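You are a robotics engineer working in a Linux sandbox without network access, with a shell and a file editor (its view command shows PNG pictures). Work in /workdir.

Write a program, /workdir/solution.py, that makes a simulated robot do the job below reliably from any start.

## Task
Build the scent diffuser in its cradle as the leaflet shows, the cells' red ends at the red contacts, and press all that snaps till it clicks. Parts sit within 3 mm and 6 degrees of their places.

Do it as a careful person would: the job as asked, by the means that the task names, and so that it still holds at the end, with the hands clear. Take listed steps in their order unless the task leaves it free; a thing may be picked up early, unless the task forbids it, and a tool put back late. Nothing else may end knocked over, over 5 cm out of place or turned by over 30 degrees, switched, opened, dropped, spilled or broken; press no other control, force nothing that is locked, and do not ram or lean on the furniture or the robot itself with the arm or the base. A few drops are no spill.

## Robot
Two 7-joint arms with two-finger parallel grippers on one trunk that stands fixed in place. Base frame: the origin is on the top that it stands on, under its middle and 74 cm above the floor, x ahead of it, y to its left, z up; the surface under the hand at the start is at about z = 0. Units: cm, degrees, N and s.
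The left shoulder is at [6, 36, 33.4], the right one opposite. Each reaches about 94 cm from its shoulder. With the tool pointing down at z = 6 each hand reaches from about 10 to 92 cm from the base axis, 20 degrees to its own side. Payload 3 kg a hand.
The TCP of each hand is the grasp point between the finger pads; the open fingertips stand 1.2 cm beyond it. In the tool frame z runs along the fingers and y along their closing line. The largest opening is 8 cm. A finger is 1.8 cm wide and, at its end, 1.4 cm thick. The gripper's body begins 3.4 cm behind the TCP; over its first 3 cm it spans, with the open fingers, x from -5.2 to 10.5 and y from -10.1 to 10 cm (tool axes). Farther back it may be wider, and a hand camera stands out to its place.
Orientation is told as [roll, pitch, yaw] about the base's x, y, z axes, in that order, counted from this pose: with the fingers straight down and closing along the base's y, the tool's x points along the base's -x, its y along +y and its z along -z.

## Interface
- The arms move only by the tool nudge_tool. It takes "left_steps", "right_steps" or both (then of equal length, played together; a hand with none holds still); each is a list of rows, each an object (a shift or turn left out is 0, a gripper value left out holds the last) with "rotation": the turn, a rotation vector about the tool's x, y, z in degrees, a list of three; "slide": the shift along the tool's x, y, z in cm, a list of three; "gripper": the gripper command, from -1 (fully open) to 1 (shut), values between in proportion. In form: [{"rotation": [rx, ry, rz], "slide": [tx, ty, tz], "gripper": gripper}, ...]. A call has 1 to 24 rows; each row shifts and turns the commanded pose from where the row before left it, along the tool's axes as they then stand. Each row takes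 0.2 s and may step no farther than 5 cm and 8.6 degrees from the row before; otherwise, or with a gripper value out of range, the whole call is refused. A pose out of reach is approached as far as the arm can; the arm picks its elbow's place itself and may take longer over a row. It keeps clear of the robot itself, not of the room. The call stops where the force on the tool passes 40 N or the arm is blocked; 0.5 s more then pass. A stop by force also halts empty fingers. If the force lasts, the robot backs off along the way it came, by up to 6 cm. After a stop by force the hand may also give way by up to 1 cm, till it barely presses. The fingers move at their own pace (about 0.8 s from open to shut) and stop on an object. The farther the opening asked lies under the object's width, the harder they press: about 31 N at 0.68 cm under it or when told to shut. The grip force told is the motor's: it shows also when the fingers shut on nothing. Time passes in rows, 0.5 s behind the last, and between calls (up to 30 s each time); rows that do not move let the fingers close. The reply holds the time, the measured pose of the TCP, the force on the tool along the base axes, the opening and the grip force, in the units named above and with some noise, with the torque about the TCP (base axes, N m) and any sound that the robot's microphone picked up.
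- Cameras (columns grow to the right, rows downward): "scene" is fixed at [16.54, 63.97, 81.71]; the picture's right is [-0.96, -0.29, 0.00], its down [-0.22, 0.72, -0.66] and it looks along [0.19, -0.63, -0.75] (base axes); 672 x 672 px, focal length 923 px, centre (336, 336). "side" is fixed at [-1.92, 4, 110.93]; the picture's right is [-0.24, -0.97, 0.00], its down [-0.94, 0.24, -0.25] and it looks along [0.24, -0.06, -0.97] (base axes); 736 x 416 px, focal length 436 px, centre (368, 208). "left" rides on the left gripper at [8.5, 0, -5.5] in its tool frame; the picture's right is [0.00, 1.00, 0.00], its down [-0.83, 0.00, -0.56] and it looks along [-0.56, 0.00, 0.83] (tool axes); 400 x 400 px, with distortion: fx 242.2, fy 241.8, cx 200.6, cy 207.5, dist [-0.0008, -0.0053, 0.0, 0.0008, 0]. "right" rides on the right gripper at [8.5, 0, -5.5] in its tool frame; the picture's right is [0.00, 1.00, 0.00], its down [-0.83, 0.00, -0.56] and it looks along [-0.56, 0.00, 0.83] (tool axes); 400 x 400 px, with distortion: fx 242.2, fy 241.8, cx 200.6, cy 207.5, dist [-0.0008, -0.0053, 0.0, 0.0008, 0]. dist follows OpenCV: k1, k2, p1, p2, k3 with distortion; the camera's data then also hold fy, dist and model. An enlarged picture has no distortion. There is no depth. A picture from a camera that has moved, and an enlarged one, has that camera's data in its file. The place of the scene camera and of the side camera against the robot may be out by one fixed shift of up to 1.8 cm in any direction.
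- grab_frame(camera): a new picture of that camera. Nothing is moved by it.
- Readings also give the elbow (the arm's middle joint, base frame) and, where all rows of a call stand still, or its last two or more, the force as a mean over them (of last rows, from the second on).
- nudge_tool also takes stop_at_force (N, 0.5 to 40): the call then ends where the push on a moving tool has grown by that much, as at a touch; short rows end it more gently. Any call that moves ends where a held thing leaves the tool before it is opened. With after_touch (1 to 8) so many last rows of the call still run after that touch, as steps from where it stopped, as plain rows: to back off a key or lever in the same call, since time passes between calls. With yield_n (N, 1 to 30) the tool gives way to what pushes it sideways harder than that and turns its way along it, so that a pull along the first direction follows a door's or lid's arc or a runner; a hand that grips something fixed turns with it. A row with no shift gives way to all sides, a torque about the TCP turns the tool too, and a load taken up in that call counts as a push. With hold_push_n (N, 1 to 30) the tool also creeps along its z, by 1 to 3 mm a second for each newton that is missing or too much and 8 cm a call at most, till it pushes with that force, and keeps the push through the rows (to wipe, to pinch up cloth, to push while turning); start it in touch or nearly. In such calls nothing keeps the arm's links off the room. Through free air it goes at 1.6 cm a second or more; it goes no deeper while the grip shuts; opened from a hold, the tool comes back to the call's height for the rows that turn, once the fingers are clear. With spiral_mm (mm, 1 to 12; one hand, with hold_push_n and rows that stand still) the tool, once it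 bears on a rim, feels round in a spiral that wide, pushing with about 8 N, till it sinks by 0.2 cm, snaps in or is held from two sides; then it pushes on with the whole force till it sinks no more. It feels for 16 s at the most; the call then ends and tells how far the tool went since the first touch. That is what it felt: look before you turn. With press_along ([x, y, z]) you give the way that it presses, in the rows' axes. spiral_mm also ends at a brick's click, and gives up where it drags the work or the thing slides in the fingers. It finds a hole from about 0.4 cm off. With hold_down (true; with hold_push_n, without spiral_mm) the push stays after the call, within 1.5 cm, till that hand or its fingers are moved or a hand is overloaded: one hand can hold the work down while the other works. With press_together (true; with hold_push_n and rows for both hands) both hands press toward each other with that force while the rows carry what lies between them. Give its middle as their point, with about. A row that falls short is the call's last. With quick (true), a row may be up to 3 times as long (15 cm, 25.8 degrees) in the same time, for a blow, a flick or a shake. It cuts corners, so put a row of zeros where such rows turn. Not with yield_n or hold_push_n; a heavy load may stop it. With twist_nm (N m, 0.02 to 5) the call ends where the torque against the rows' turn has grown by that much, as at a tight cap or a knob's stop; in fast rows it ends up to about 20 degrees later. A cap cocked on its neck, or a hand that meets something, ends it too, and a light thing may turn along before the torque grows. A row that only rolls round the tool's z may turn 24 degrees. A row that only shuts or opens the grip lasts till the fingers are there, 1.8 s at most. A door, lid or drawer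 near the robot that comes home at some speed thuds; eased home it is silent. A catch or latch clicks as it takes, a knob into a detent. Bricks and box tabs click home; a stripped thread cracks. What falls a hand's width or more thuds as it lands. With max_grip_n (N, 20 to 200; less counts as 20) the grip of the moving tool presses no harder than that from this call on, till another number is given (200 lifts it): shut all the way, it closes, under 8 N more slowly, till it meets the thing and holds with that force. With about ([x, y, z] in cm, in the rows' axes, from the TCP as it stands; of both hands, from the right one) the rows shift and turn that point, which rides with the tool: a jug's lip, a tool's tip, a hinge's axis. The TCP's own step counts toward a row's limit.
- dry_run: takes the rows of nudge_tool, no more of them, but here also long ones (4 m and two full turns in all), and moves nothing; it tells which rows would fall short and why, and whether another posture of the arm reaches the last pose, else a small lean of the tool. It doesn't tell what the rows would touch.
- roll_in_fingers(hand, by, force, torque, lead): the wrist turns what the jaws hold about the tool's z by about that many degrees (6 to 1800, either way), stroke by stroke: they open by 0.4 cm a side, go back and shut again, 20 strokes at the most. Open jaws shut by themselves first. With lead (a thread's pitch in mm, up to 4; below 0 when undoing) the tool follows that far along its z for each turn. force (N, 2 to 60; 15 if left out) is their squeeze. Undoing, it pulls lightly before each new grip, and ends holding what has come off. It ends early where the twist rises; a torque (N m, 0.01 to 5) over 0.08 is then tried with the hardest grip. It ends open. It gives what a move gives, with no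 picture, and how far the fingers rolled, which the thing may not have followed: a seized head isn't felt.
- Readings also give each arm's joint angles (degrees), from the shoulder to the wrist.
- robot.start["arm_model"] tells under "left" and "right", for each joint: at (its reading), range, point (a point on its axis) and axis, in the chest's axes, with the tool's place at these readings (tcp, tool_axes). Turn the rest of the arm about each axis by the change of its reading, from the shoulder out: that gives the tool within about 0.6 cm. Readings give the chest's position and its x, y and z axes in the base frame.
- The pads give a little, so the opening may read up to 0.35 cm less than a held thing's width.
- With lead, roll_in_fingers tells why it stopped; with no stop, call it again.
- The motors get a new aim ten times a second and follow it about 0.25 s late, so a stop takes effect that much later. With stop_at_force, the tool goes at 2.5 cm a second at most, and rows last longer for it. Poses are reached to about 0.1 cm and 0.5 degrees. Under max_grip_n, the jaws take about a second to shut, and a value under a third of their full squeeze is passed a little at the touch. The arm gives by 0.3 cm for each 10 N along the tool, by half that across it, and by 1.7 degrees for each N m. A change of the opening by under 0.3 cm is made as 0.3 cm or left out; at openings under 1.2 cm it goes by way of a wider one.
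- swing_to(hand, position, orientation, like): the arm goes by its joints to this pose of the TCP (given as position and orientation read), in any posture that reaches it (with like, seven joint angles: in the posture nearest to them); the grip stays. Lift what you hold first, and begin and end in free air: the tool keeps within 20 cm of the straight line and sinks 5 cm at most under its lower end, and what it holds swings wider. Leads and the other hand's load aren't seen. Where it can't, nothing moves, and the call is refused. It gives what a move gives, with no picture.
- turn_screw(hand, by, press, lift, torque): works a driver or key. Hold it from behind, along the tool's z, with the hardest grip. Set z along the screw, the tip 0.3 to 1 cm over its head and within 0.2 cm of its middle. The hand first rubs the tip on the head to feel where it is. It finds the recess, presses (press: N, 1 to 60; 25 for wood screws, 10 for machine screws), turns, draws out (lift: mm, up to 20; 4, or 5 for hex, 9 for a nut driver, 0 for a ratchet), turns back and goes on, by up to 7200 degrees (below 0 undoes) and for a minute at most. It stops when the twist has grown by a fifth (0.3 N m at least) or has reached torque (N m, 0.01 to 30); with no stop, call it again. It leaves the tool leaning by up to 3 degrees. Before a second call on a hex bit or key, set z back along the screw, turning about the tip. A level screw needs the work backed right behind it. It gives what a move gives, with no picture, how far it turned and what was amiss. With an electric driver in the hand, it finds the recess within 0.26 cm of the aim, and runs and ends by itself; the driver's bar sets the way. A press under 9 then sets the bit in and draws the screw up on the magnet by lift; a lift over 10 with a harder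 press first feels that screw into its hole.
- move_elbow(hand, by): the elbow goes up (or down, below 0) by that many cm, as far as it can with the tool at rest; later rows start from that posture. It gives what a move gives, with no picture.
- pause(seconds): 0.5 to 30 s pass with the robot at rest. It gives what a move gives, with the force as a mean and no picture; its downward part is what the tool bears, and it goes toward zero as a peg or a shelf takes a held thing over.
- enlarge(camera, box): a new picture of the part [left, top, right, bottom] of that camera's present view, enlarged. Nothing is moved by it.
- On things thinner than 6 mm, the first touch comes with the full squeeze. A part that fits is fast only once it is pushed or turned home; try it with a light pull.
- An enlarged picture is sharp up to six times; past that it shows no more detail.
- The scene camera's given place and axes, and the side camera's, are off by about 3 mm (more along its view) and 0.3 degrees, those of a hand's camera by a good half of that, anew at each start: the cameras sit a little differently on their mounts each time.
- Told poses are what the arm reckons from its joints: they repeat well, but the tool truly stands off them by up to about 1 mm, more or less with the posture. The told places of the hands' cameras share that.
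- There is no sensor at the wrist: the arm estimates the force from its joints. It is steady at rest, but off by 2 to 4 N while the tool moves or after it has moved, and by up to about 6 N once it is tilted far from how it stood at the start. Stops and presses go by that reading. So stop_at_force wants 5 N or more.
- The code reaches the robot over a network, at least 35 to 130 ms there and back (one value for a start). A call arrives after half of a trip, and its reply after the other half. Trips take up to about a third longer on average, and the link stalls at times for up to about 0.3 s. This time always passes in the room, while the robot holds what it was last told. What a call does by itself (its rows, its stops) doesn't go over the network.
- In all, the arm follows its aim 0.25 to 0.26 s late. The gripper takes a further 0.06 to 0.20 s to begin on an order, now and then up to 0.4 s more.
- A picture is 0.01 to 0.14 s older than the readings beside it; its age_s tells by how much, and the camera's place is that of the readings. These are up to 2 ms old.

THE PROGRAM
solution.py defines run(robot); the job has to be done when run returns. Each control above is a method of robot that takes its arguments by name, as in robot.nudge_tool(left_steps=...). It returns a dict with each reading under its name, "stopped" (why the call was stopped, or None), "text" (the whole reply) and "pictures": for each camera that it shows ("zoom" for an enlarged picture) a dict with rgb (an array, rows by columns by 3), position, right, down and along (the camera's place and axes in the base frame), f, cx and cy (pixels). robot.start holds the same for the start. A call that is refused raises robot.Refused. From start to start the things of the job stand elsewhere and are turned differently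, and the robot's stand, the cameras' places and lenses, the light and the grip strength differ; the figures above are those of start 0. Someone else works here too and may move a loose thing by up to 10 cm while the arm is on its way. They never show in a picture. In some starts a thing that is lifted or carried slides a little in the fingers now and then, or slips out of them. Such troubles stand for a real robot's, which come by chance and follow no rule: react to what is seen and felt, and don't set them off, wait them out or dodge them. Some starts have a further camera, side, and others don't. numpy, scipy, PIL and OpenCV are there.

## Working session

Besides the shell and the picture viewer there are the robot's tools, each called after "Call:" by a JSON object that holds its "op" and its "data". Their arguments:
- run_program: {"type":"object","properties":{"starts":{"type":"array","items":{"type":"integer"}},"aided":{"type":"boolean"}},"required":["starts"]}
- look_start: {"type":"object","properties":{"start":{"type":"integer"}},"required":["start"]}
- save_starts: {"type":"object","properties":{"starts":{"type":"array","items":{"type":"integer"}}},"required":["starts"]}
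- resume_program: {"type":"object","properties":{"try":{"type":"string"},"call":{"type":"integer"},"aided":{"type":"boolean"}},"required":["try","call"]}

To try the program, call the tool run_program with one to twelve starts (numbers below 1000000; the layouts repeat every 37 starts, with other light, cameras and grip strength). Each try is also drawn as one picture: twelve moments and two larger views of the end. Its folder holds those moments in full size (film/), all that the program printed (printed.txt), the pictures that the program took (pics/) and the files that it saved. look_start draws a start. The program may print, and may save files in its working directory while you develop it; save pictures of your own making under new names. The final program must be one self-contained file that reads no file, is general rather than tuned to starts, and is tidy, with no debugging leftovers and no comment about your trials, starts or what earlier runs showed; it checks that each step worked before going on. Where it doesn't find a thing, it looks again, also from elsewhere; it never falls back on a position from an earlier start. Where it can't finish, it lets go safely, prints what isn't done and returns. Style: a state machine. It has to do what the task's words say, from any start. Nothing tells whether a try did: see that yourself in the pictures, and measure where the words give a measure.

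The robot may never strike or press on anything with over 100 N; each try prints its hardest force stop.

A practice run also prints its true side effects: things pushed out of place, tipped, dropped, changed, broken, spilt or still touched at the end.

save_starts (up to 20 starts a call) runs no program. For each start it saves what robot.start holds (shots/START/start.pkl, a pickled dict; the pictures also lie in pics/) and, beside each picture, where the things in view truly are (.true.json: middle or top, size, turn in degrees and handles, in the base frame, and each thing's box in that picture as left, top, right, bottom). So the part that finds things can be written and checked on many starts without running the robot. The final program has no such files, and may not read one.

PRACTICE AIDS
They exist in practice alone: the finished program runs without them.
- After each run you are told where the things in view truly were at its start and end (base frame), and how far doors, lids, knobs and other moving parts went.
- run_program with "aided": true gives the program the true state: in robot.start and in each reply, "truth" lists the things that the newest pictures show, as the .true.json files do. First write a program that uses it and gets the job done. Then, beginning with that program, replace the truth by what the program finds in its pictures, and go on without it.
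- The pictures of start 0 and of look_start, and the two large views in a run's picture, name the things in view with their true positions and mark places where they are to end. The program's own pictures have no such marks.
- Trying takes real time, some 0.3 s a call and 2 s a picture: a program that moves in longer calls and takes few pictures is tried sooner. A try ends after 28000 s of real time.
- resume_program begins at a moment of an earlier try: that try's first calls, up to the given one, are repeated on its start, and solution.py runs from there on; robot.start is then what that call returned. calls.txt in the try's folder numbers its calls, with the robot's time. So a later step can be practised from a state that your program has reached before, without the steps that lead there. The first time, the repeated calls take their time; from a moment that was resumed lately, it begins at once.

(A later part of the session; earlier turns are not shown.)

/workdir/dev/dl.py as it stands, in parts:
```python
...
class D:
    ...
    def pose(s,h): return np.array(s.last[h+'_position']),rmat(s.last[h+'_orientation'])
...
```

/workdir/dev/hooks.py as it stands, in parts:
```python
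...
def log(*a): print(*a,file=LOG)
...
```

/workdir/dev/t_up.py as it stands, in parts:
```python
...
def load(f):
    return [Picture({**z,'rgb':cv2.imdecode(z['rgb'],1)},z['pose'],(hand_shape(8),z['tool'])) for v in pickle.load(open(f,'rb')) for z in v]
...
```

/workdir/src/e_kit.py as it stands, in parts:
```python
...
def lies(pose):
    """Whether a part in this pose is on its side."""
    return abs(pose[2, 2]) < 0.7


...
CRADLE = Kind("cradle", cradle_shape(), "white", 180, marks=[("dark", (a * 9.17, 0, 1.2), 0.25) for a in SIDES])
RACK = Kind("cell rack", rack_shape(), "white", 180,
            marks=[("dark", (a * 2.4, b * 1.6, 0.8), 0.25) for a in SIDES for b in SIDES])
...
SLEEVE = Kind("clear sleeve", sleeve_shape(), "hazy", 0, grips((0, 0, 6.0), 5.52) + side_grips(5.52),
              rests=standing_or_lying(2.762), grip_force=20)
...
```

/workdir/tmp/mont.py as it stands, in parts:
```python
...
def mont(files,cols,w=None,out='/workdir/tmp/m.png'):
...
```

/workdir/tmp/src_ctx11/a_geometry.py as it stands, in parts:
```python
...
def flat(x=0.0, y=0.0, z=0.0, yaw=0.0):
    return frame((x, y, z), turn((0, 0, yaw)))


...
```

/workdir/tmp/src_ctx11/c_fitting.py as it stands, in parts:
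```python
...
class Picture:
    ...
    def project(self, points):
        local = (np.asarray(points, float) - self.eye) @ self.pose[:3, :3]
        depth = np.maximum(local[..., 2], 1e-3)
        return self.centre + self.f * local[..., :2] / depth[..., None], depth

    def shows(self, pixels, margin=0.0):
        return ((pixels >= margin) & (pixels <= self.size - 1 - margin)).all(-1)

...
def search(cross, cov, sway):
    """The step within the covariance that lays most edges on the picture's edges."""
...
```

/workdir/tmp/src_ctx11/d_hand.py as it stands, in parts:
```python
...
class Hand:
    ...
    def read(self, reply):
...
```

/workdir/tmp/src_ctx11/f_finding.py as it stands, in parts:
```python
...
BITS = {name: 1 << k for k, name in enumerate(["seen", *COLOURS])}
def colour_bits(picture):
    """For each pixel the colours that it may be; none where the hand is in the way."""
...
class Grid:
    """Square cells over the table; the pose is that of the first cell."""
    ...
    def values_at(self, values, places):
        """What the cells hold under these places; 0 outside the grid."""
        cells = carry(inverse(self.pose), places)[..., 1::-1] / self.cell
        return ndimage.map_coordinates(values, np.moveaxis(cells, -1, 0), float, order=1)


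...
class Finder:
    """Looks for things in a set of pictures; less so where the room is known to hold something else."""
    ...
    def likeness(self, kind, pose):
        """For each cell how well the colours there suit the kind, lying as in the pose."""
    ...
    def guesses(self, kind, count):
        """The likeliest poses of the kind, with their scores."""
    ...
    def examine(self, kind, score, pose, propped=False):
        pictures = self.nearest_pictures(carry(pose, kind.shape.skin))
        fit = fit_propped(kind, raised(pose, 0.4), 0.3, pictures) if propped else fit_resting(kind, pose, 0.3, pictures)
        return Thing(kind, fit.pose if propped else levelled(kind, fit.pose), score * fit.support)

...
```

```bash
cd /workdir && python dev/dig.py 044
```

```text
##### /workdir/runs/044_start107
15slee TRIAL [-0.03] [-4.22 12.28 2.8 ] y33 t180
15slee TRIAL [-0.03, 0.14] [-32.53 22.64 2.8 ] y-179 t0
16cap END todo 0 call 1451 t 1332 real 2013
##### /workdir/runs/044_start110
4boar !! grasp: the fingers didn't get round the part call 291 t 281 [20.41,-25.46,9.57] w7.94 | 028_board_approach_at s0.6 s0.66 n562
4boar ~ moved #310 grasp circuit board [ 20.5 -25.6 1.4] y-157.0 t0 -> [ 21.6 -25.8 1.4] y-143.0 t0
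4boar !! grasp: the fingers didn't get the part call 314 t 304 [20.35,-25.4,5.69] w8.02
4boar ~ moved #381 grasp circuit board [ 21.6 -25.8 1.4] y-143.0 t0 -> [ 21.9 -25. 1.4] y-119.0 t0
10cap !! approach: no way to the place call 793 t 781 [22.4,70.43,44.3] w7.98 | meet the other arm; short by 7.7 cm and 0.0 degrees; another
10cap !! approach: no way to the place call 800 t 791 [22.39,70.43,44.31] w7.98 | meet the other arm; short by 9.3 cm and 0.0 degrees; another
   ...
10cap ~ moved #867 grasp green key cap [ 24.2 -38.8 0.6] y172.0 t0 -> [ 22.5 -39.6 0.6] y169.0 t0
15slee TRIAL [0.13] [-1.31 16.06 2.8 ] y10 t0
16cap END todo 0 call 1431 t 1479 real 2267
##### /workdir/runs/044_start113
2reta ~ moved #180 approach fan retainer [34.9 0.3 0.5] y117.0 t0 -> [40.2 2.4 0.5] y115.0 t0
2reta !! approach: the fan retainer is not where it was call 181 t 175 [34.93,0.37,5.06] w8.0 | 016_retainer_approach_at s s0.03 n130
2reta ~ moved #182 recover fan retainer [40.2 2.4 0.5] y115.0 t0 -> [42.3 3.2 0.5] y98.0 t0
11knob # 879 row 2 (left hand): the arm was blocked (arm near the robot's body) F[-0.7 -0.6 0.3] w8.0
11knob !! approach: the hand was stopped on its way call 879 t 850 [11.7,-14.16,8.57] w8.0
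15slee TRIAL [-0.011] [ 9.39 16. 2.8 ] y37 t180
15slee TRIAL [-0.011, 0.1] [47.9 33.6 2.8] y-77 t0
16cap END todo 0 call 1672 t 1640 real 2339
##### /workdir/runs/044_start114
8hatc ~ moved #629 grasp battery hatch [ 16.6 -49.7 0.8] y-156.0 t0 -> [ 14.7 -50.5 0.8] y-156.0 t0
11knob !! align: the part has slid in the fingers call 788 t 839 [30.48,-45.8,9.11] w1.82 | 078_knob_align_held s0.67 s0.67 n97
11knob ~ slid #799 t850.0 (held 18.5s) set_down [-0.46 0.03 0.89] -> [-0.37 0.01 1.4 ] [ 31. -69.3 0.8] y118.0 t0 w3.82 tcp[ 31.8 -69.61 1.97]
11knob !! align: the part has slid in the fingers call 831 t 879 [30.42,-46.07,7.53] w1.82 | 085_knob_align_held s0.63 s0.63 n107
11knob ~ slid #845 t895.6 (held 27.2s) set_down [-0.48 0.04 0.89] -> [-0.44 -0.01 1.43] [ 31. -69.2 0.8] y119.0 t0 w3.82 tcp[ 31.78 -69.51 2.04]
15slee TRIAL [-0.02] [37.49 -5.37 2.8 ] y-90 t180
15slee TRIAL [-0.02, 0.12] [33.99 -5.17 2.8 ] y-95 t0
16cap END todo 0 call 1501 t 1528 real 2123
##### /workdir/runs/044_start117
15slee !! carry: the hand was stopped on its way call 1101 t 1032 [40.75,-21.1,10.6] w0.44
15slee TRIAL [0.11] [-1.06 15.74 2.8 ] y6 t0
15slee ~ slid #1267 t1205.2 (held 11.0s) carry [-0.13 -0.03 2.54] -> [0.11 0.05 2.51] [ 29.5 -21.5 17.7] y65.0 t0 w5.52 tcp[ 29.63 -21.57 20.21]
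16cap END todo 0 call 1389 t 1336 real 1996
##### /workdir/runs/044_start118
1fan ~ slid #143 t163.1 (held 7.0s) carry [ 0.05 -0.04 0.92] -> [-0.05 -0.44 3.65] [ 29.1 -11.5 3.4] y-100.0 t24 w1.22 tcp[ 29.53 -11.42 7.05]
1fan !! carry: the hand was stopped on its way call 143 t 163 [29.53,-11.42,7.05] w1.22
1fan !! plan: the fan doesn't show call 248 t 281 None
1fan !! plan: the fan doesn't show call 344 t 409 None
   ...
1fan !! approach: the fan is not where it was call 928 t 1209 [19.92,-48.82,5.3] w7.99 | 012_fan_approach_at s0.04 s0.04 n212
1fan !! approach: the fan is not where it was call 1040 t 1353 [18.43,-52.37,5.24] w7.99 | 013_fan_approach_at s0.02 s0.02 n188
   ...
1fan !! plan: this step has taken too many tries call 1369 t 1752 None
1fan END todo 16 call 1369 t 1752 real 2691
##### /workdir/runs/044_start123
0chas ~ moved #71 grasp chassis [17.7 23.1 1.6] y-139.0 t0 -> [17.1 23.4 1.6] y-146.0 t0
15slee TRIAL [0.1] [27.02 19.32 2.8 ] y-171 t0
16cap END todo 0 call 1239 t 1225 real 1835
##### /workdir/runs/044_start137
0chas ~ slid #107 t125.0 (held 25.6s) insert [-0.38 -0.02 0.2 ] -> [-0.44 -0.07 0.43] [ 29.5 -36. 2.2] y-90.0 t0 w6.53 tcp[ 29.57 -35.46 2.49]
4boar ~ slid #310 t330.4 (held 4.8s) carry [0.47 0.01 0.06] -> [-0.97 4.58 4.8 ] [ 41.5 -11.7 1.4] y-131.0 t0 w0.0 tcp[ 38.31 -15.17 6.17]
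4boar !! carry: the hand was stopped on its way call 310 t 330 [38.31,-15.17,6.17] w0.0
11knob !! grasp: the fingers didn't get round the part call 888 t 976 [20.25,-26.75,6.08] w8.0 | 078_knob_approach_at s0.47 s0.47 n179
11knob ~ moved #907 grasp speed knob [ 20.1 -28.8 0.8] y-53.0 t0 -> [ 21.1 -28.9 0.8] y-53.0 t0
12pad ~ slid #1009 t1138.8 (held 4.3s) set_down [-0.03 0.05 1.31] -> [-0.56 0.01 6.14] [ 31.2 -53.9 0.5] y26.0 t0 w1.34 tcp[ 31.46 -54.06 6.66]
12pad !! set_down: the hand was stopped on its way call 1009 t 1139 [31.46,-54.06,6.66] w1.34
12pad ~ slid #1132 t1268.2 (held 4.1s) carry [0.14 0.01 1.27] -> [ 1.32 0.09 10.68] [41.9 -3.1 0.5] y136.0 t0 w1.76 tcp[41.83 -2.96 11.26]
12pad !! carry: the hand was stopped on its way call 1132 t 1268 [41.83,-2.96,11.26] w1.76
15slee TRIAL [-0.03] [-32.25 16.37 2.8 ] y3 t180
15slee TRIAL [-0.03, 0.12] [-32.51 9.27 2.8 ] y45 t0
15slee ~ slid #1730 t1878.9 (held 5.9s) carry [-1.1 -0.02 2.62] -> [-8.08 2.99 11.38] [ 40. -24. 3.4] y-92.0 t0 w3.52 tcp[ 38.81 -28.26 16.97]
15slee !! carry: the hand was stopped on its way call 1730 t 1879 [38.81,-28.26,16.97] w3.52
15slee !! try_on: the clear sleeve is not where it was call 1870 t 2006 [24.36,-88.89,11.04] w5.47 | 143_cap_try_on_at s0.02 n4 s0.02 n425
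15slee !! try_on: the clear sleeve is not where it was call 1887 t 2016 [24.4,-88.97,10.85] w5.47 | 146_cap_try_on_at s0.02 n4 s0.02 n431
   ...
15slee !! carry: the part is gone from the fingers call 2042 t 2102 [24.25,-88.9,15.71] w4.47
15slee !! plan: this step has taken too many tries call 2145 t 2183 None
15slee END todo 2 call 2145 t 2183 real 2804
##### /workdir/runs/044_start138
15slee TRIAL [0.12] [ 2.29 15.54 2.8 ] y35 t0
16cap END todo 0 call 1335 t 1241 real 1937
##### /workdir/runs/044_start139
0chas ~ slid #101 t114.7 (held 25.8s) insert [-0.42 -0.02 -0.06] -> [-0.51 -0.01 0.21] [24.5 9. 2.2] y-90.0 t0 w6.5 tcp[24.51 9.51 2.41]
3reta ~ moved #234 grasp fan retainer [60.2 35. 0.5] y139.0 t0 -> [58.2 35.3 0.5] y139.0 t0
11knob ~ slid #786 t808.9 (held 24.6s) insert [-0.02 -0.03 0.7 ] -> [-0.07 0.2 0.76] [25.3 8.9 5.3] y-97.0 t0 w2.58 tcp[25.38 9.1 6.06]
12pad !! approach: no way to the place call 800 t 826 [21.93,70.3,44.3] w8.0 | meet the other arm; short by 11.3 cm and 23.0 degrees
12pad !! approach: no way to the place call 807 t 832 [21.92,70.31,44.32] w8.0 | meet the robot's body; short by 0.5 cm and 0.0 degrees
   ...
12pad ~ moved #882 grasp filter pad [ 13.2 -25.2 0.5] y-117.0 t0 -> [ 14.3 -25.1 0.5] y-117.0 t1
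15slee TRIAL [0.09] [37.57 30.02 2.8 ] y-9 t0
16cap END todo 0 call 1349 t 1353 real 2132
##### /workdir/runs/044_start88
15slee TRIAL [0.11] [ 2.59 15.9 2.8 ] y11 t0
16cap END todo 0 call 1300 t 1250 real 1903
##### /workdir/runs/044_start99
0chas ~ moved #56 approach chassis [16.6 16.7 1.6] y25.0 t0 -> [16.1 16.6 1.6] y25.0 t0
0chas ~ moved #57 approach chassis [16.1 16.6 1.6] y25.0 t0 -> [15.2 16.3 1.6] y25.0 t0
   ...
0chas !! approach: the chassis is not where it was call 63 t 78 [15.08,16.28,7.21] w8.01 | 004_chassis_approach_at s0 s0.16 n1459
0chas ~ moved #185 grasp chassis [ 8.2 14. 1.6] y24.0 t0 -> [ 8.6 14.5 1.6] y37.0 t0
3reta ~ moved #462 grasp fan retainer [18.1 26.4 0.5] y79.0 t0 -> [18.1 25.3 0.5] y78.0 t0
15slee TRIAL [0.12] [13.14 15.51 2.8 ] y15 t0
15slee ~ slid #1408 t1336.8 (held 34.1s) insert [ 0.1 -0.01 2.61] -> [0.21 0.07 2.3 ] [29.5 -1.5 9.7] y-70.0 t0 w5.52 tcp[29.51 -1.28 12. ]
16cap END todo 0 call 1478 t 1402 real 2133
```

```bash
cd /workdir && grep -n -E 'found|!!|plan (sleeve|cap)|carry cost' runs/044_start137/log.txt | sed -n '/1730/,$p' | cut -c1-200 | head -12; ls runs/044_start137/*.pkl | grep -E 'survey|found'; echo; cat > tmp/drops.py <<'E'
import re,glob
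for d in sorted(glob.glob('runs/0[2-4]*_start*')):
    try: L=open(d+'/log.txt').read().split('\n')
    except: continue
    step=''
    for i,l in enumerate(L):
        if l.startswith('=='): step=l.split()[-7]
        if 'left the tool' in l:
            near=[x for x in L[i:i+3] if '~ slid' in x]
            s=re.sub(r'\s+',' ',near[0]) if near else ''
            m=re.search(r'\(held (\S+)\) (\S+) .*\] (\[[^\]]*\] y\S+ t\S+) w\S+ tcp(.*)',s)
            print(d[5:].replace('_start','/'),step,*(m.groups()[1:] if m else ('?',)))
E
python tmp/drops.py
```

```text
321:  !! carry: the hand was stopped on its way call 1730 t 1879 (array([ 38.81, -28.26,  16.97]), 3.52, [39.1, -8.5, -23.7, 152.1, -10.9, 57.4, -7.9])
322:  found 2/2 in 4s cap(49,-37)0.42 sleeve(26,-95)0.07
323:  found 2/2 in 4s cap(49,-37)0.42 sleeve(24,-89)0.05
324:  plan cap right cost 0.1 at [ 49.09 -37.24   2.  ] yaw 11 lean 0 final True call 1834
327:  carry cost 0.1 seat [-76.1, 22.2, 5.1, 125.0, -3.4, 33.2, -50.3]
330:  !! try_on: the clear sleeve is not where it was call 1870 t 2006 (array([ 24.36, -88.89,  11.04]), 5.47, [-76.1, 22.2, 5.1, 125.0, -3.4, 33.2, -50.3])
332:  carry cost 0.1 seat [-77.4, 22.6, 6.3, 125.0, -4.0, 32.7, -50.1]
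335:  !! try_on: the clear sleeve is not where it was call 1887 t 2016 (array([ 24.4 , -88.97,  10.85]), 5.47, [-77.4, 22.6, 6.3, 125.0, -4.0, 32.7, -50.1])
337:  carry cost 0.1 seat [-77.7, 22.5, 6.6, 125.1, -4.3, 32.9, -49.9]
340:  !! try_on: the clear sleeve is not where it was call 1904 t 2025 (array([ 24.34, -88.9 ,  10.8 ]), 5.47, [-77.7, 22.5, 6.6, 125.1, -4.3, 32.9, -49.9])
342:  carry cost 0.1 seat [-78.1, 22.5, 6.9, 125.1, -5.3, 32.8, -49.2]
345:  !! try_on: the clear sleeve is not where it was call 1921 t 2035 (array([ 24.26, -88.91,  10.84]), 5.47, [-78.1, 22.5, 6.9, 125.1, -5.3, 32.8, -49.2])
runs/044_start137/found0.pkl
runs/044_start137/found1.pkl
runs/044_start137/found2.pkl
runs/044_start137/found3.pkl
runs/044_start137/found4.pkl
runs/044_start137/found5.pkl
runs/044_start137/found6.pkl
runs/044_start137/found7.pkl
runs/044_start137/survey.pkl
runs/044_start137/survey1.pkl
runs/044_start137/survey2.pkl
runs/044_start137/survey3.pkl
runs/044_start137/survey4.pkl
runs/044_start137/survey5.pkl
runs/044_start137/survey6.pkl
runs/044_start137/survey7.pkl

025/52 pad ?
026/43 retainer carry [ 31.1 -23.1 3.6] y154.0 t0 [ 34.07 -20.03 7. ]
026/43 cover set_down [38.8 12.3 1.7] y-159.0 t0 [33.9 11.27 9.81]
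026/43 cap ?
026/43 sleeve recover [ 29. -21.4 10.3] y-133.0 t10 [ 29.63 -21.44 23.57]
026/46 cell ?
026/49 pad ?
026/49 pad carry [16.8 5.9 0.5] y-39.0 t0 [18.28 6.07 6.77]
030/39 pad ?
030/39 pad ?
030/42 pad ?
030/42 sleeve ?
030/44 pad ?
030/49 cover carry [ 18.9 -17.9 1.7] y142.0 t0 [ 18.95 -17.41 12.39]
030/49 pad ?
030/49 sleeve set_down [ 45.4 -16.7 2.8] y-103.0 t90 [ 47.54 -17.19 5.28]
030/56 pad ?
030/57 pad ?
031/63 pad ?
031/63 pad ?
031/63 pad ?
031/63 pad ?
031/63 pad ?
031/63 pad ?
031/63 pad ?
031/67 cover set_down [33. 24.4 1.7] y-160.0 t0 [32.97 24.41 4.85]
031/67 cup carry [33.9 -6.6 1.7] y122.0 t0 [34.04 -6.63 9.08]
031/67 sleeve ?
031/68 chassis carry [28.1 40.8 1.6] y-75.0 t0 [27.85 41.29 11.8 ]
031/68 knob carry [42. 22.9 0.8] y-72.0 t0 [40.04 19.4 7.43]
031/68 pad ?
031/68 pad ?
031/68 pad ?
031/68 pad ?
031/68 pad ?
031/68 pad ?
031/68 pad ?
031/68 pad ?
031/68 pad ?
031/68 pad ?
031/68 pad ?
031/68 pad ?
032/39 pad ?
032/39 pad ?
032/39 pad ?
032/39 pad ?
032/39 pad ?
032/39 pad ?
032/39 pad ?
032/39 pad ?
032/39 pad ?
032/39 pad ?
032/39 pad ?
032/63 pad ?
032/63 pad ?
032/63 pad ?
032/63 pad ?
032/63 pad ?
032/63 pad ?
032/63 pad ?
032/63 pad ?
032/63 pad ?
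032/63 pad ?
032/63 pad ?
032/68 pad ?
032/68 pad ?
032/68 pad ?
032/68 pad ?
032/68 pad ?
032/68 pad ?
032/68 pad ?
032/68 pad ?
032/68 pad ?
032/68 pad ?
032/68 pad ?
032/68 pad ?
032/68 pad ?
033/116 fan carry [39. 4.3 0.5] y174.0 t0 [39.07 4.22 7.33]
038/77 bundle set_down [ 32.2 -74.7 2. ] y-149.0 t90 [ 36.2 -81.56 15.29]
038/77 sleeve set_down [ 21.5 -81.2 3.4] y-146.0 t0 [ 24.94 -79.57 12.62]
039/85 chassis carry [25.2 27.6 1.6] y-162.0 t0 [25.69 27.84 11.92]
039/89 pad carry [ 52.9 -30.8 0.5] y-99.0 t180 [ 48.43 -26.49 11.49]
039/92 cell set_down [35.1 26.1 0.7] y20.0 t2 [33.1 25.39 4.39]
043/106 sleeve set_down [ 47.1 -36.4 2.8] y-45.0 t90 [ 51.81 -31.95 12.65]
043/106 sleeve ?
043/83 chassis carry [48.9 30. 1.6] y21.0 t0 [48.51 29.38 5.77]
043/97 bundle carry [ 30.2 -15.5 2. ] y65.0 t90 [ 33.63 -12.99 13.13]
043/97 bundle carry [ 46.2 -22.2 2. ] y52.0 t90 [ 41.95 -19.41 10.07]
043/97 sleeve set_down [ 50. -40.7 3.4] y-142.0 t180 [ 53.28 -38.7 12.46]
043/97 sleeve set_down [ 54.2 -43.9 2.8] y-12.0 t90 [ 56.01 -36.98 12.62]
044/117 sleeve ?
044/118 fan carry [ 29.1 -11.5 3.4] y-100.0 t24 [ 29.53 -11.42 7.05]
044/137 board carry [ 41.5 -11.7 1.4] y-131.0 t0 [ 38.31 -15.17 6.17]
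044/137 pad set_down [ 31.2 -53.9 0.5] y26.0 t0 [ 31.46 -54.06 6.66]
044/137 pad carry [41.9 -3.1 0.5] y136.0 t0 [41.83 -2.96 11.26]
044/137 sleeve carry [ 40. -24. 3.4] y-92.0 t0 [ 38.81 -28.26 16.97]
044/137 sleeve ?
```

```bash
cd /workdir && cat src/c_fitting.py && sed -n 95,242p src/a_geometry.py
```

```text
# ----------------------------------------------------------------------------
# Pictures, and fitting a shape's edges to them
# ----------------------------------------------------------------------------

class Picture:
    """One pinhole picture from a hand; the camera's pose has the axes right, down and along."""

    def __init__(self, data, pose, hand):
        self.rgb, self.pose, self.eye, self.hand = data["rgb"], pose, pose[:3, 3], hand
        self.f, self.centre = data["f"], np.array([data["cx"], data["cy"]]) - 0.5
        self.size = np.array(self.rgb.shape[1::-1])

    @cached_property
    def soft(self):
        return cv2.GaussianBlur(self.rgb.astype(np.float32), (0, 0), 0.8)

    def project(self, points):
        local = (np.asarray(points, float) - self.eye) @ self.pose[:3, :3]
        depth = np.maximum(local[..., 2], 1e-3)
        return self.centre + self.f * local[..., :2] / depth[..., None], depth

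    def shows(self, pixels, margin=0.0):
        return ((pixels >= margin) & (pixels <= self.size - 1 - margin)).all(-1)

    def sample(self, pixels, image=None):
        pixels = np.asarray(pixels, np.float32)
        return cv2.remap(self.soft if image is None else image, pixels[..., 0], pixels[..., 1],
                         cv2.INTER_LINEAR, borderMode=cv2.BORDER_REPLICATE)

    def on_plane(self, pixels, z):
        local = (np.asarray(pixels, float) - self.centre) / self.f
        rays = np.concatenate([local, np.ones_like(local[..., :1])], -1) @ self.pose[:3, :3].T
        return self.eye + rays * ((z - self.eye[2]) / np.minimum(rays[..., 2], -1e-6))[..., None]


@dataclass
class Fit:
    pose: np.ndarray
    cov: np.ndarray
    support: float = 0.0
    count: int = 0


@dataclass
class Crossings:
    """For each visible edge point: the picture's edges across it, in cm, and how a step of the pose moves it."""
    offsets: np.ndarray
    strengths: np.ndarray
    levers: np.ndarray
    pixel: np.ndarray
    index: np.ndarray

    def agreement(self, steps, blur):
        width = np.maximum(blur, 1.1 * self.pixel).astype(np.float32)[:, None, None]
        moved = (self.levers @ steps.T).astype(np.float32)[:, None, :]
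        miss = (self.offsets[:, :, None] - moved) / width
        return self.strengths[:, :, None] * np.exp(-0.5 * np.minimum(miss * miss, 50))


def visible_edges(shape, pose, eye, blockers):
    local_eye = carry(inverse(pose), eye)
    points, tangents = shape.edges(local_eye)
    index = np.flatnonzero(~shape.hides(points, local_eye))
    index = index[~hidden_by(blockers, carry(pose, points[index]), eye, 0.02)]
    return carry(pose, points[index]), tangents[index] @ pose[:3, :3].T, index


def edges_across(picture, pixels, normals, reach, keep=6):
    """The strongest edges within reach pixels along each normal: their offsets, and strengths from 0 to 1."""
    along = np.arange(-reach - 2, reach + 3)
    lines = pixels[:, None] + normals[:, None] * along[:, None]
    sideways = normals[:, None, ::-1] * (1, -1)
    profile = sum(picture.sample(lines + k * sideways) for k in (-4, -2, 0, 2, 4)) / 5
    profile = np.sqrt(profile + 8) * 16
    slope = np.linalg.norm(profile[:, 2:] - profile[:, :-2], axis=2) / 2
    slope *= picture.shows(lines[:, 1:-1], 1)
    before, here, after = slope[:, :-2], slope[:, 1:-1], slope[:, 2:]
    floor = 1.2 + 2.0 * np.percentile(here, 35)
    strength = np.where((here > before) & (here >= after), here ** 3 / (here ** 3 + floor ** 3), 0)
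    strength *= 0.75 + 0.25 * here / (here + 6 * floor)
    offset = along[2:-2] + 0.5 * (before - after) / np.minimum(before - 2 * here + after, -1e-6)
    best = np.argsort(-strength, axis=1)[:, :keep]
    return np.take_along_axis(offset, best, 1), np.take_along_axis(strength, best, 1)


def crossings(shape, pose, pictures, blockers, reach):
    found, seen = [], {}
    for picture in pictures:
        key = tuple(np.round(picture.eye, 1))
        if key not in seen:
            seen[key] = visible_edges(shape, pose, picture.eye, blockers)
        points, tangents, index = seen[key]
        pixels, depth = picture.project(points)
        run = (picture.project(points + 0.01 * tangents)[0] - pixels) * (depth / picture.f / 0.01)[:, None]
        use = picture.shows(pixels, 4) & (np.linalg.norm(run, axis=1) > 0.25) & (depth > 2)
        if not use.any():
            continue
        points, pixels, pixel = points[use], pixels[use], depth[use] / picture.f
        normals = unit(run[use])[:, ::-1] * (1, -1)
        offsets, strengths = edges_across(picture, pixels, normals, int(np.clip(reach / np.median(pixel), 4, 70)))
        inward = -((pixels - picture.centre) * normals).sum(1) / picture.f
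        push = np.c_[normals, inward] @ picture.pose[:3, :3].T
        levers = np.c_[push, np.radians(np.cross(points - pose[:3, 3], push))]
        found.append((offsets * pixel[:, None], strengths, levers, pixel, index[use]))
    if sum(len(item[0]) for item in found) < 8:
        return None
    offsets, strengths, levers, pixel, index = (np.concatenate(column) for column in zip(*found))
    return Crossings(offsets.astype(np.float32), strengths.astype(np.float32), levers, pixel, index)


def settle(cross, step, pull, prior, blurs):
    """Robust least squares on the step; pull is the way back to the expected pose, prior its information."""
    rows = np.arange(len(cross.pixel))
    information = prior
    for blur in blurs:
        agreement = cross.agreement(step[None], blur)[:, :, 0]
        best = agreement.argmax(1)
        weight = agreement[rows, best] / (np.maximum(blur, 1.1 * cross.pixel) ** 2) * min(1.0, 120 / len(rows))
        weighted = cross.levers.T * weight
        information = prior + weighted @ cross.levers
        step = np.linalg.solve(information, weighted @ cross.offsets[rows, best] + prior @ pull)
    return step, information


def search(cross, cov, sway):
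    """The step within the covariance that lays most edges on the picture's edges."""
    thin = slice(None, None, max(1, len(cross.pixel) // 220))
    some = Crossings(*(column[thin] for column in vars(cross).values()))
    root = np.linalg.cholesky(cov)
    dice = np.random.default_rng(0)
    tries = dice.normal(size=(900, 6)) * 1.2
    tries[0] = 0
    scale = 1.0
    while True:
        scale *= 0.45
        blur = 0.6 * scale * sway
        score = some.agreement(tries @ root.T, blur).max(1).mean(0) - 0.003 * (tries ** 2).sum(1)
        best = tries[np.argsort(-score)[:12]]
        if blur < 1.5 * np.median(some.pixel):
            return best[0] @ root.T
        tries = np.vstack([best, np.repeat(best, 35, axis=0) + dice.normal(size=(420, 6)) * scale])


def fit_shape(shape, pose, cov, pictures, blockers=()):
    """The pose, near the expected one, at which the shape's edges lie on those of the pictures."""
    probe = crossings(shape, pose, pictures, blockers, 0.0)
    if probe is None:
        return Fit(pose, cov)
    sway = float(np.sqrt(np.einsum("ij,jk,ik->i", probe.levers, cov, probe.levers).mean()))
    found, prior = pose, np.linalg.inv(cov)
    for share in (1.0, 0.4):
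        cross = crossings(shape, found, pictures, blockers, 3.2 * share * sway)
        if cross is None:
            return Fit(pose, cov)
        found = shifted(found, search(cross, share ** 2 * cov, share * sway))
    for width in (2.5, 1.5):
        cross = crossings(shape, found, pictures, blockers, 0.08)
        if cross is None:
            return Fit(pose, cov)
        blurs = np.median(cross.pixel) * np.linspace(width, 1.1, 6)
        step, information = settle(cross, np.zeros(6), step_between(found, pose), prior, blurs)
        found = shifted(found, step)
    support = cross.agreement(step[None], 1.5 * np.median(cross.pixel)).max(1).mean()
    return Fit(found, np.linalg.inv(information), float(support), len(cross.pixel))


def best_fit(fits, lead=0.0):
    """The best supported of the fits; a later one has to be better by the lead."""
    return reduce(lambda best, fit: fit if fit.support > best.support + lead else best, fits)


    def _count(self, length, least):
        return max(least, int(length / self.pitch + 0.437))

    def _add(self, points, tangents):
        self.points = np.vstack([self.points, points])
        self.tangents = np.vstack([self.tangents, np.broadcast_to(tangents, points.shape)])
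        return self

    def line(self, a, b, margin=0.06):
        a, b = np.array(a, float), np.array(b, float)
        length = np.linalg.norm(b - a)
        share = min(margin / length, 0.3)
        return self._add(a + np.outer(np.linspace(share, 1 - share, self._count(length, 2)), b - a), unit(b - a))

    def loop(self, corners, z, margin=0.06):
        for a, b in zip(corners, corners[1:] + corners[:1]):
            self.line((*a, z), (*b, z), margin)
        return self

    def rectangle(self, x, y, z, margin=0.06):
        return self.loop([(x[0], y[0]), (x[1], y[0]), (x[1], y[1]), (x[0], y[1])], z, margin)

    def arc(self, radius, z, at=(0, 0), start=0.0, end=360.0):
        count = self._count(np.radians(end - start) * radius, max(2, int((end - start) / 30)))
        angles = start + (np.arange(count) + 0.5) * (end - start) / count
        c, s = polar(1.0, angles)
        return self._add(np.c_[at[0] + radius * c, at[1] + radius * s, np.full(count, z)], np.c_[-s, c, 0 * c])

    def block(self, x, y, z):
        """A box that only hides."""
        self.boxes.append(np.sort([x, y, z], axis=1).T)
        return self

    def box(self, x, y, z, margin=0.06, foot=True, posts=True):
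        self.rectangle(x, y, z[1], margin)
        if foot:
            self.rectangle(x, y, z[0], margin)
        if posts:
            for corner in itertools.product(x, y):
                self.line((*corner, z[0]), (*corner, z[1]))
        return self.block(x, y, z)

    def lathe(self, profile, at=(0, 0), rims=None):
        """A turned body; the profile of (radius, z) runs up its outside."""
        for i, (radius, z) in enumerate(profile):
            if radius > 0 and (rims is None or i in rims):
                self.arc(radius, z, at)
        for (r0, z0), (r1, z1) in zip(profile, profile[1:]):
            self.cones.append((*at, r0, z0, r1, z1))
            if z1 - z0 > 0.25:
                self.flanks.append((*at, r0, z0, r1, z1))
        return self

    def post(self, radius, z, at=(0, 0), chamfer=0.0, foot=True):
        top = [(radius, z[1] - chamfer), (radius - chamfer, z[1])] if chamfer else [(radius, z[1])]
        return self.lathe([(0, z[0]), (radius, z[0]), *top, (0, z[1])], at, (1, 2, 3) if foot else (2, 3))

    @cached_property
    def skin(self):
        """Points all over the surface, about half a cm apart."""
        points = [self.points]
        for low, high in self.boxes:
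            x, y = (np.linspace(a, b, 2 + int((b - a) / 0.7)) for a, b in zip(low[:2], high[:2]))
            points.append(list(itertools.product(x, y, high[2:])))
        for x, y, r0, z0, r1, z1 in self.cones:
            for share in np.linspace(0, 1, 2 + int(np.hypot(r1 - r0, z1 - z0) / 0.6)):
                radius = r0 + share * (r1 - r0)
                c, s = polar(radius, np.linspace(0, 360, 4 + int(14 * radius), endpoint=False))
                points.append(np.c_[x + c, y + s, np.full(len(c), z0 + share * (z1 - z0))])
        points = np.vstack(points)
        return points[np.unique(np.round(points / 0.3), axis=0, return_index=True)[1]]

    def edges(self, eye):
        """Edge points and their directions, with the outlines of round bodies as seen from the eye."""
        points, tangents = [self.points], [self.tangents]
        for x, y, r0, z0, r1, z1 in self.flanks:
            away = max(np.hypot(eye[0] - x, eye[1] - y), 1e-6)
            cosine = (r0 + (r1 - r0) * (eye[2] - z0) / (z1 - z0)) / away
            if abs(cosine) < 1:
                shares = np.linspace(0.15, 0.85, self._count(z1 - z0, 2))
                for side in (-1, 1):
                    c, s = polar(1.0, heading(eye[:2] - (x, y)) + side * np.degrees(np.arccos(cosine)))
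                    a, b = np.array([x + r0 * c, y + r0 * s, z0]), np.array([x + r1 * c, y + r1 * s, z1])
                    points.append(a + np.outer(shares, b - a))
                    tangents.append(np.tile(unit(b - a), (len(shares), 1)))
        return np.vstack(points), np.vstack(tangents)

    def hides(self, points, eye, swell=-0.012):
        """Which of the points lie behind one of the solids."""
        rays = eye - points
        reach = np.linalg.norm(rays, axis=1)[:, None]
        rays = rays / reach
        rays[np.abs(rays) < 1e-9] = 1e-9
        hidden = np.zeros(len(points), bool)
        if self.boxes:
            boxes = np.array(self.boxes) + np.array([-swell, swell])[:, None]
            t = (boxes[None] - points[:, None, None]) / rays[:, None, None]
            enter, leave = t.min(2).max(2), t.max(2).min(2)
            hidden |= ((leave > np.maximum(enter, 0)) & (enter < reach)).any(1)
        if self.cones:
            x, y, r0, z0, r1, z1 = np.array(self.cones, float).T
            px, py, pz = points[:, :1] - x, points[:, 1:2] - y, points[:, 2:] - z0
            dx, dy, dz = rays[:, :1], rays[:, 1:2], rays[:, 2:]
            level = np.abs(z1 - z0) < 1e-6
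            t = -pz / dz
            radius = np.hypot(px + t * dx, py + t * dy)
            inside = (radius > np.minimum(r0, r1) - swell - 0.013) & (radius < np.maximum(r0, r1) + swell)
            hidden |= (level & inside & (t > 0.04) & (t < reach)).any(1)
            rise = np.where(level, 1.0, z1 - z0)
            slope = (r1 - r0) / rise
            here = r0 + swell * np.sign(rise) + slope * pz
            a = dx ** 2 + dy ** 2 - (slope * dz) ** 2 + 1e-12
            b = px * dx + py * dy - here * slope * dz
            square = b ** 2 - a * (px ** 2 + py ** 2 - here ** 2)
            for sign in (-1, 1):
                t = (-b + sign * np.sqrt(np.maximum(square, 0))) / a
                share = (pz + t * dz) / rise
                hidden |= (~level & (square > 0) & (t > 0.06) & (t < reach) & (share > 0) & (share < 1)).any(1)
        return hidden


class Group:
    """Shapes that keep their poses toward each other."""

    def __init__(self, *members):
        self.members = members

    def edges(self, eye):
        each = [(shape.edges(carry(inverse(pose), eye)), pose) for shape, pose in self.members]
        return (np.vstack([carry(pose, points) for (points, _), pose in each]),
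                np.vstack([tangents @ pose[:3, :3].T for (_, tangents), pose in each]))

    def hides(self, points, eye, swell=-0.012):
        return hidden_by(self.members, points, eye, swell)

    @cached_property
    def skin(self):
        return np.vstack([carry(pose, shape.skin) for shape, pose in self.members])


def hidden_by(bodies, points, eye, swell):
    hidden = np.zeros(len(points), bool)
    for shape, pose in bodies:
        back = inverse(pose)
        hidden |= shape.hides(carry(back, points), carry(back, eye), swell)
    return hidden
```

```bash
cd /workdir && ls dev | tr '\n' ' '; echo; sed -n 1,40p dev/t_check.py; sed -n 1,40p dev/t_room.py; grep -n 'sleeve_shape' -A8 src/b_shapes.py | head -14; ls runs/044_start137/state_*.pkl | tail -4
```

```text
__pycache__ cal1.py cal2.py core.py dig.py dl.py exp.py hooks.py ld.py p_pad.py p_probe.py p_probe2.py p_sing.py p_t2.py p_topple.py p_trace.py p_trial.py pfit.py pfit2.py q.py rect.py refine.py snaps.py stats.py sub.py sv.py t_check.py t_find.py t_find2.py t_ly.py t_ly2.py t_ly3.py t_ly4.py t_none.py t_pad2.py t_plan.py t_probe.py t_room.py t_s2.py t_share.py t_sing.py t_two.py t_up.py t_up2.py t_wrist.py tr.py 
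from t_up import *
from multiprocessing import Pool
def un(z): return Picture({**z,'rgb':cv2.imdecode(z['rgb'],1)},z['pose'],(hand_shape(z['opening']),z['tool']))
K={k.name:k for k in globals().values() if isinstance(k,Kind)}
def one(f):
    pose,cov,fp,sup,pics,bl,built=pickle.load(open(f,'rb')); pics=[un(z) for z in pics]
    if not pics: return
    step=LEAFLET[len(built)-1]; work=bl[1][1]; asm=Group(*((K[n].shape,p) for n,p in built))
    seat=pose.copy(); seat[2,3]-=0.5*(cov[3,3]>10); spin=1.5 if step.kind.period else .01
    H=[((0,0,0),.08,1.5),((0,0,.4),.1,5)]+[((*polar(.4,a),.4,*polar(11,a-90),0),.2,4) for a in range(0,360,60)]
    Fs=[fit_shape(step.kind.shape,shifted(seat,p),spread((a,a,.2),(t,t,spin)),pics,[pics[0].hand,(asm,work)]) for p,a,t in H]
    F=best_fit(Fs,lead=.08); d=step_between(seat,F.pose)
    return f[14:],step.snaps,[x is F for x in Fs].index(True),np.array([x.support for x in Fs]).round(2),d.round(2),d[2]<.35 and angle_between(F.pose[:3,2],UP)<6
if __name__=='__main__':
    fs=sorted(glob.glob('/workdir/runs/03[3-9]*/f*_check_check.pkl')); print(len(fs))
    with Pool(8) as P:
        for r in P.imap(one,fs):
            if r and (r[2] or not r[5] or r[3].max()<.42): print(*r)
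from tr import *
import time
from types import SimpleNamespace as NS
KINDS={k.name:k for k in [CRADLE,RACK]+[s.kind for s in LEAFLET]}
def fake(side):
    h=Hand.__new__(Hand); h.side=side; h.outward=1 if side=='left' else -1; h.shoulder=np.array([6,36*h.outward,33.4]); h.roll_middle=-45*h.outward; h.shunned=[]; h.opening=8
    h.pose=h.pose_at(38,65*h.outward,44); return h
HANDS=[fake('left'),fake('right')]
def bench_of(s):
    found=[Thing(KINDS[n],p) for n,p in pickle.load(open((sorted(glob.glob(f'/workdir/runs/*_start{s}/found0.pkl')) or [f'/workdir/tmp/found_{s}.pkl'])[-1],'rb'))]
    F=Finder(sum(survey(s),[]),Grid(flat(-8,-100),(90,180),.25)); b=Bench(); b.room=Room(F,found,HANDS)
    b.loose=[t for t in found if t.kind not in(CRADLE,RACK)]; b.fixtures=[t for t in found if t.kind is RACK]
    c=[t for t in found if t.kind is CRADLE][0]; b.work=flat(*c.pose[:2,3],.6,wrapped(heading(c.pose[:3,0])+90,180)-90); return b
def plot(b,k=3):
    im=np.zeros((125*k,240*k,3),np.uint8); px=lambda P:(np.c_[(125-P[:,1])*k,(105-P[:,0])*k]).astype(int)
    for u in px(b.room.grid.places(*np.nonzero(b.room.bare))): cv2.circle(im,tuple(u),1,(60,40,30),-1)
    P=b.room.points[np.argsort(b.room.points[:,2])]; C=cv2.applyColorMap(np.clip(P[:,2:]*8,0,255).astype(np.uint8),cv2.COLORMAP_JET)[:,0]
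    for u,c in zip(px(P),C): cv2.circle(im,tuple(u),1,c.tolist(),-1)
    for t in b.loose+b.fixtures+b.placed(): cv2.polylines(im,[cv2.convexHull(px(t.points()).astype(np.int32))],True,(255,255,255))
    return im
if __name__=='__main__':
    ims=[]
    for s in STARTS[:9]:
        t0=time.time(); b=bench_of(s); print(s,len(b.room.points),round(heading(b.room.grid.pose[:3,0])),round(heading(b.work[:3,0])+90),f'{time.time()-t0:.1f}s'); ims.append(plot(b)); pickle.dump((b.room.__dict__),open(f'/workdir/tmp/room_{s}.pkl','wb'))
    mont(ims,3,640)
148:def sleeve_shape():
149-    return Clear(0.15).lathe([(2.762, 0), (2.762, 6.8)]).arc(2.56, 0).arc(2.56, 6.8)
150-
151-
152-def vent_cap_shape():
153-    profile = [(0, 0), (2.4, 0), (2.4, 0.7), (2.766, 0.7), (2.766, 1.69), (2.466, 2.0), (0, 2.0)]
154-    shape = Shape(0.12).lathe(profile, rims=(3, 4, 5))
155-    for b in SIDES:
156-        fivefold(shape, [(0.68, b * 0.13), (1.35, b * 0.62)], 2.0)
runs/044_start137/state_865.pkl
runs/044_start137/state_888.pkl
runs/044_start137/state_921.pkl
runs/044_start137/state_975.pkl
```

```bash
cd /workdir && cat dev/tr.py dev/t_up.py | head -50; sed -n '140,147p' src/b_shapes.py; grep -n -A8 'class Clear' src/*.py; ls runs/044_start137/state_1[6-9]*.pkl runs/044_start118/*.pkl | grep -v '/f[0-9]' | tr '\n' ' '
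```

```text
from sv import *
NAME={'diffuser chassis':'chassis','small fan':'fan','fan retainer':'retainer','circuit board':'board','battery cell':'cell','diffuser cover':'cover','battery hatch':'hatch','red key cap':'red cap','green key cap':'green cap','speed knob':'knob','filter pad':'filter','turret cup':'cup','scented tube bundle':'bundle','clear sleeve':'sleeve','vent cap':'vent cap'}
ALL=pickle.load(open('/workdir/tmp/allt.pkl','rb'))
def truth(s): return [(NAME[t['name']],t) for t in ALL[s%37] if t['name'] in NAME]
STARTS=sorted({int(f.split('_start')[1].split('/')[0]) for f in glob.glob('/workdir/runs/*/survey.pkl')}-{0,1})

KN={'chassis':CHASSIS,'fan':FAN,'retainer':RETAINER,'board':BOARD,'cell':CELL,'cover':COVER,'hatch':HATCH,'red cap':RED_CAP,'green cap':GREEN_CAP,'knob':KNOB,'filter':FILTER,'cup':CUP,'bundle':BUNDLE,'sleeve':SLEEVE,'vent cap':VENT_CAP}
from tr import *
def load(f):
    return [Picture({**z,'rgb':cv2.imdecode(z['rgb'],1)},z['pose'],(hand_shape(8),z['tool'])) for v in pickle.load(open(f,'rb')) for z in v]
if __name__=='__main__':
    P=load('/workdir/runs/030_start42/survey4.pkl'); c=np.array([38.4,-66.7,3.4]); ims=[]
    for p in P:
        u,d=p.project(c)
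        if p.shows(u,10):
            red,green,blue=np.log(p.soft+6).transpose(2,0,1); tone=np.dstack([(red+green+blue)/3,blue-red,green-(red+blue)/2])
            bl=(np.abs(tone[...,1]-.74)<.41)&(np.abs(tone[...,2])<.15); tone-=np.median(tone[bl],axis=0); w=int(16*p.f/d)
            cut=lambda im:cv2.getRectSubPix(im,(w,w),tuple(map(float,u)))
            ims+=[cut(np.clip(p.rgb[...,::-1]*2.,0,255).astype(np.uint8))]+[cv2.applyColorMap(cut(np.clip(128+s*tone[...,k],0,255).astype(np.uint8)),cv2.COLORMAP_JET) for k,s in((0,300),(1,-400))]
    mont(ims,6,200)
    return shape


class Clear(Shape):
    def hides(self, points, eye, swell=0.0):
        return np.zeros(len(points), bool)


src/b_shapes.py:143:class Clear(Shape):
src/b_shapes.py-144-    def hides(self, points, eye, swell=0.0):
src/b_shapes.py-145-        return np.zeros(len(points), bool)
src/b_shapes.py-146-
src/b_shapes.py-147-
src/b_shapes.py-148-def sleeve_shape():
src/b_shapes.py-149-    return Clear(0.15).lathe([(2.762, 0), (2.762, 6.8)]).arc(2.56, 0).arc(2.56, 6.8)
src/b_shapes.py-150-
src/b_shapes.py-151-
runs/044_start118/found0.pkl runs/044_start118/found1.pkl runs/044_start118/found10.pkl runs/044_start118/found11.pkl runs/044_start118/found12.pkl runs/044_start118/found13.pkl runs/044_start118/found14.pkl runs/044_start118/found15.pkl runs/044_start118/found16.pkl runs/044_start118/found17.pkl runs/044_start118/found18.pkl runs/044_start118/found19.pkl runs/044_start118/found2.pkl runs/044_start118/found20.pkl runs/044_start118/found21.pkl runs/044_start118/found22.pkl runs/044_start118/found23.pkl runs/044_start118/found24.pkl runs/044_start118/found3.pkl runs/044_start118/found4.pkl runs/044_start118/found5.pkl runs/044_start118/found6.pkl runs/044_start118/found7.pkl runs/044_start118/found8.pkl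 runs/044_start118/found9.pkl runs/044_start118/state_1032.pkl runs/044_start118/state_111.pkl runs/044_start118/state_1144.pkl runs/044_start118/state_1257.pkl runs/044_start118/state_1369.pkl runs/044_start118/state_248.pkl runs/044_start118/state_344.pkl runs/044_start118/state_440.pkl runs/044_start118/state_53.pkl runs/044_start118/state_536.pkl runs/044_start118/state_632.pkl runs/044_start118/state_728.pkl runs/044_start118/state_824.pkl runs/044_start118/state_920.pkl runs/044_start118/survey.pkl runs/044_start118/survey1.pkl runs/044_start118/survey10.pkl runs/044_start118/survey11.pkl runs/044_start118/survey12.pkl runs/044_start118/survey13.pkl runs/044_start118/survey14.pkl runs/044_start118/survey15.pkl runs/044_start118/survey16.pkl runs/044_start118/survey17.pkl runs/044_start118/survey18.pkl runs/044_start118/survey19.pkl runs/044_start118/survey2.pkl runs/044_start118/survey20.pkl runs/044_start118/survey21.pkl runs/044_start118/survey22.pkl runs/044_start118/survey23.pkl runs/044_start118/survey24.pkl runs/044_start118/survey3.pkl runs/044_start118/survey4.pkl runs/044_start118/survey5.pkl runs/044_start118/survey6.pkl runs/044_start118/survey7.pkl runs/044_start118/survey8.pkl runs/044_start118/survey9.pkl runs/044_start137/state_1618.pkl runs/044_start137/state_1702.pkl runs/044_start137/state_178.pkl runs/044_start137/state_1834.pkl 
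```

```bash
cd /workdir/dev && ls ../runs/044_start137/state_*.pkl | sed 's/.*_//; s/.pkl//' | sort -n | tail -4 | tr '\n' ' '; cat > t_137.py <<'E'
from t_up import *
P=load('/workdir/runs/044_start137/survey7.pkl'); c=np.array([40,-24,3.4]); ims=[]
for p in P:
    u,d=p.project(c)
    if p.shows(u,10):
        w=int(22*p.f/d); cut=lambda im:cv2.getRectSubPix(im,(w,w),tuple(map(float,u)))
        b=colour_bits(p); m=np.dstack([(b&BITS[k])>0 for k in('table','hazy','neutral')]).astype(np.uint8)*255
        ims+=[cut(np.clip(p.rgb[...,::-1]*1.5,0,255).astype(np.uint8)),cut(m)]
mont(ims,8,150)
F=Finder(P,Grid(flat(-10,-105),(95,195),.25))
for sc,po in F.guesses(SLEEVE,6):
    t=F.examine(SLEEVE,sc,po); print(round(sc,3),po[:3,3].round(1),lies(po),round(t.rating/sc,2),t.pose[:3,3].round(1))
L=F.likeness(SLEEVE,np.eye(4)); print('there',F.grid.values_at(L,c), F.examine(SLEEVE,1,flat(40,-24)).rating)
print([(n,p[:2,3].round()) for n,p in pickle.load(open('/workdir/runs/044_start137/found0.pkl','rb')) if n in('cell rack','cradle','clear sleeve')])
E
python t_137.py
```

```text
1618 1702 1834 2145 0.463 [ 21.5 -95.5   0. ] False 0.1 [ 21.  -95.8   0. ]
0.407 [ 41.1 -25.9   2.8] True 0.21 [ 41.2 -25.9   2.8]
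0.395 [ 39.  -21.8   0. ] False 0.12 [ 39.1 -21.8   0. ]
0.392 [ 41.3 -28.6   2.8] True 0.15 [ 41.  -28.3   2.8]
0.377 [  2.7 -58.5   2.8] True 0.11 [  3.  -58.2   2.8]
0.37 [ 40.2 -25.    0. ] False 0.4 [ 40. -24.   0.]
0.367 [ 31.2 -90.5   0. ] False 0.07 [ 31.2 -90.6   0. ]
0.365 [ 20.5 -47.3   2.8] True 0.07 [ 20.5 -47.1   2.8]
0.363 [ 29.2 -84.8   0. ] False 0.13 [ 29. -85.   0.]
0.362 [ 40.  -23.2   0. ] False 0.43 [ 40. -24.   0.]
0.35 [19.7 55.6  2.8] True 0.07 [19.6 55.3  2.8]
0.35 [ 20.1 -44.4   2.8] True 0.06 [ 20.4 -44.6   2.8]Traceback (most recent call last):
  File "/workdir/dev/t_137.py", line 13, in <module>
    L=F.likeness(SLEEVE,np.eye(4)); print('there',F.grid.values_at(L,c), F.examine(SLEEVE,1,flat(40,-24)).rating)
                                                  ~~~~~~~~~~~~~~~~^^^^^
  File "/workdir/src/f_finding.py", line 64, in values_at
    return ndimage.map_coordinates(values, np.moveaxis(cells, -1, 0), float, order=1)
           ~~~~~~~~~~~~~~~~~~~~~~~^^^^^^^^^^^^^^^^^^^^^^^^^^^^^^^^^^^^^^^^^^^^^^^^^^^
    raise RuntimeError('input and output rank must be > 0')
RuntimeError: input and output rank must be > 0
```

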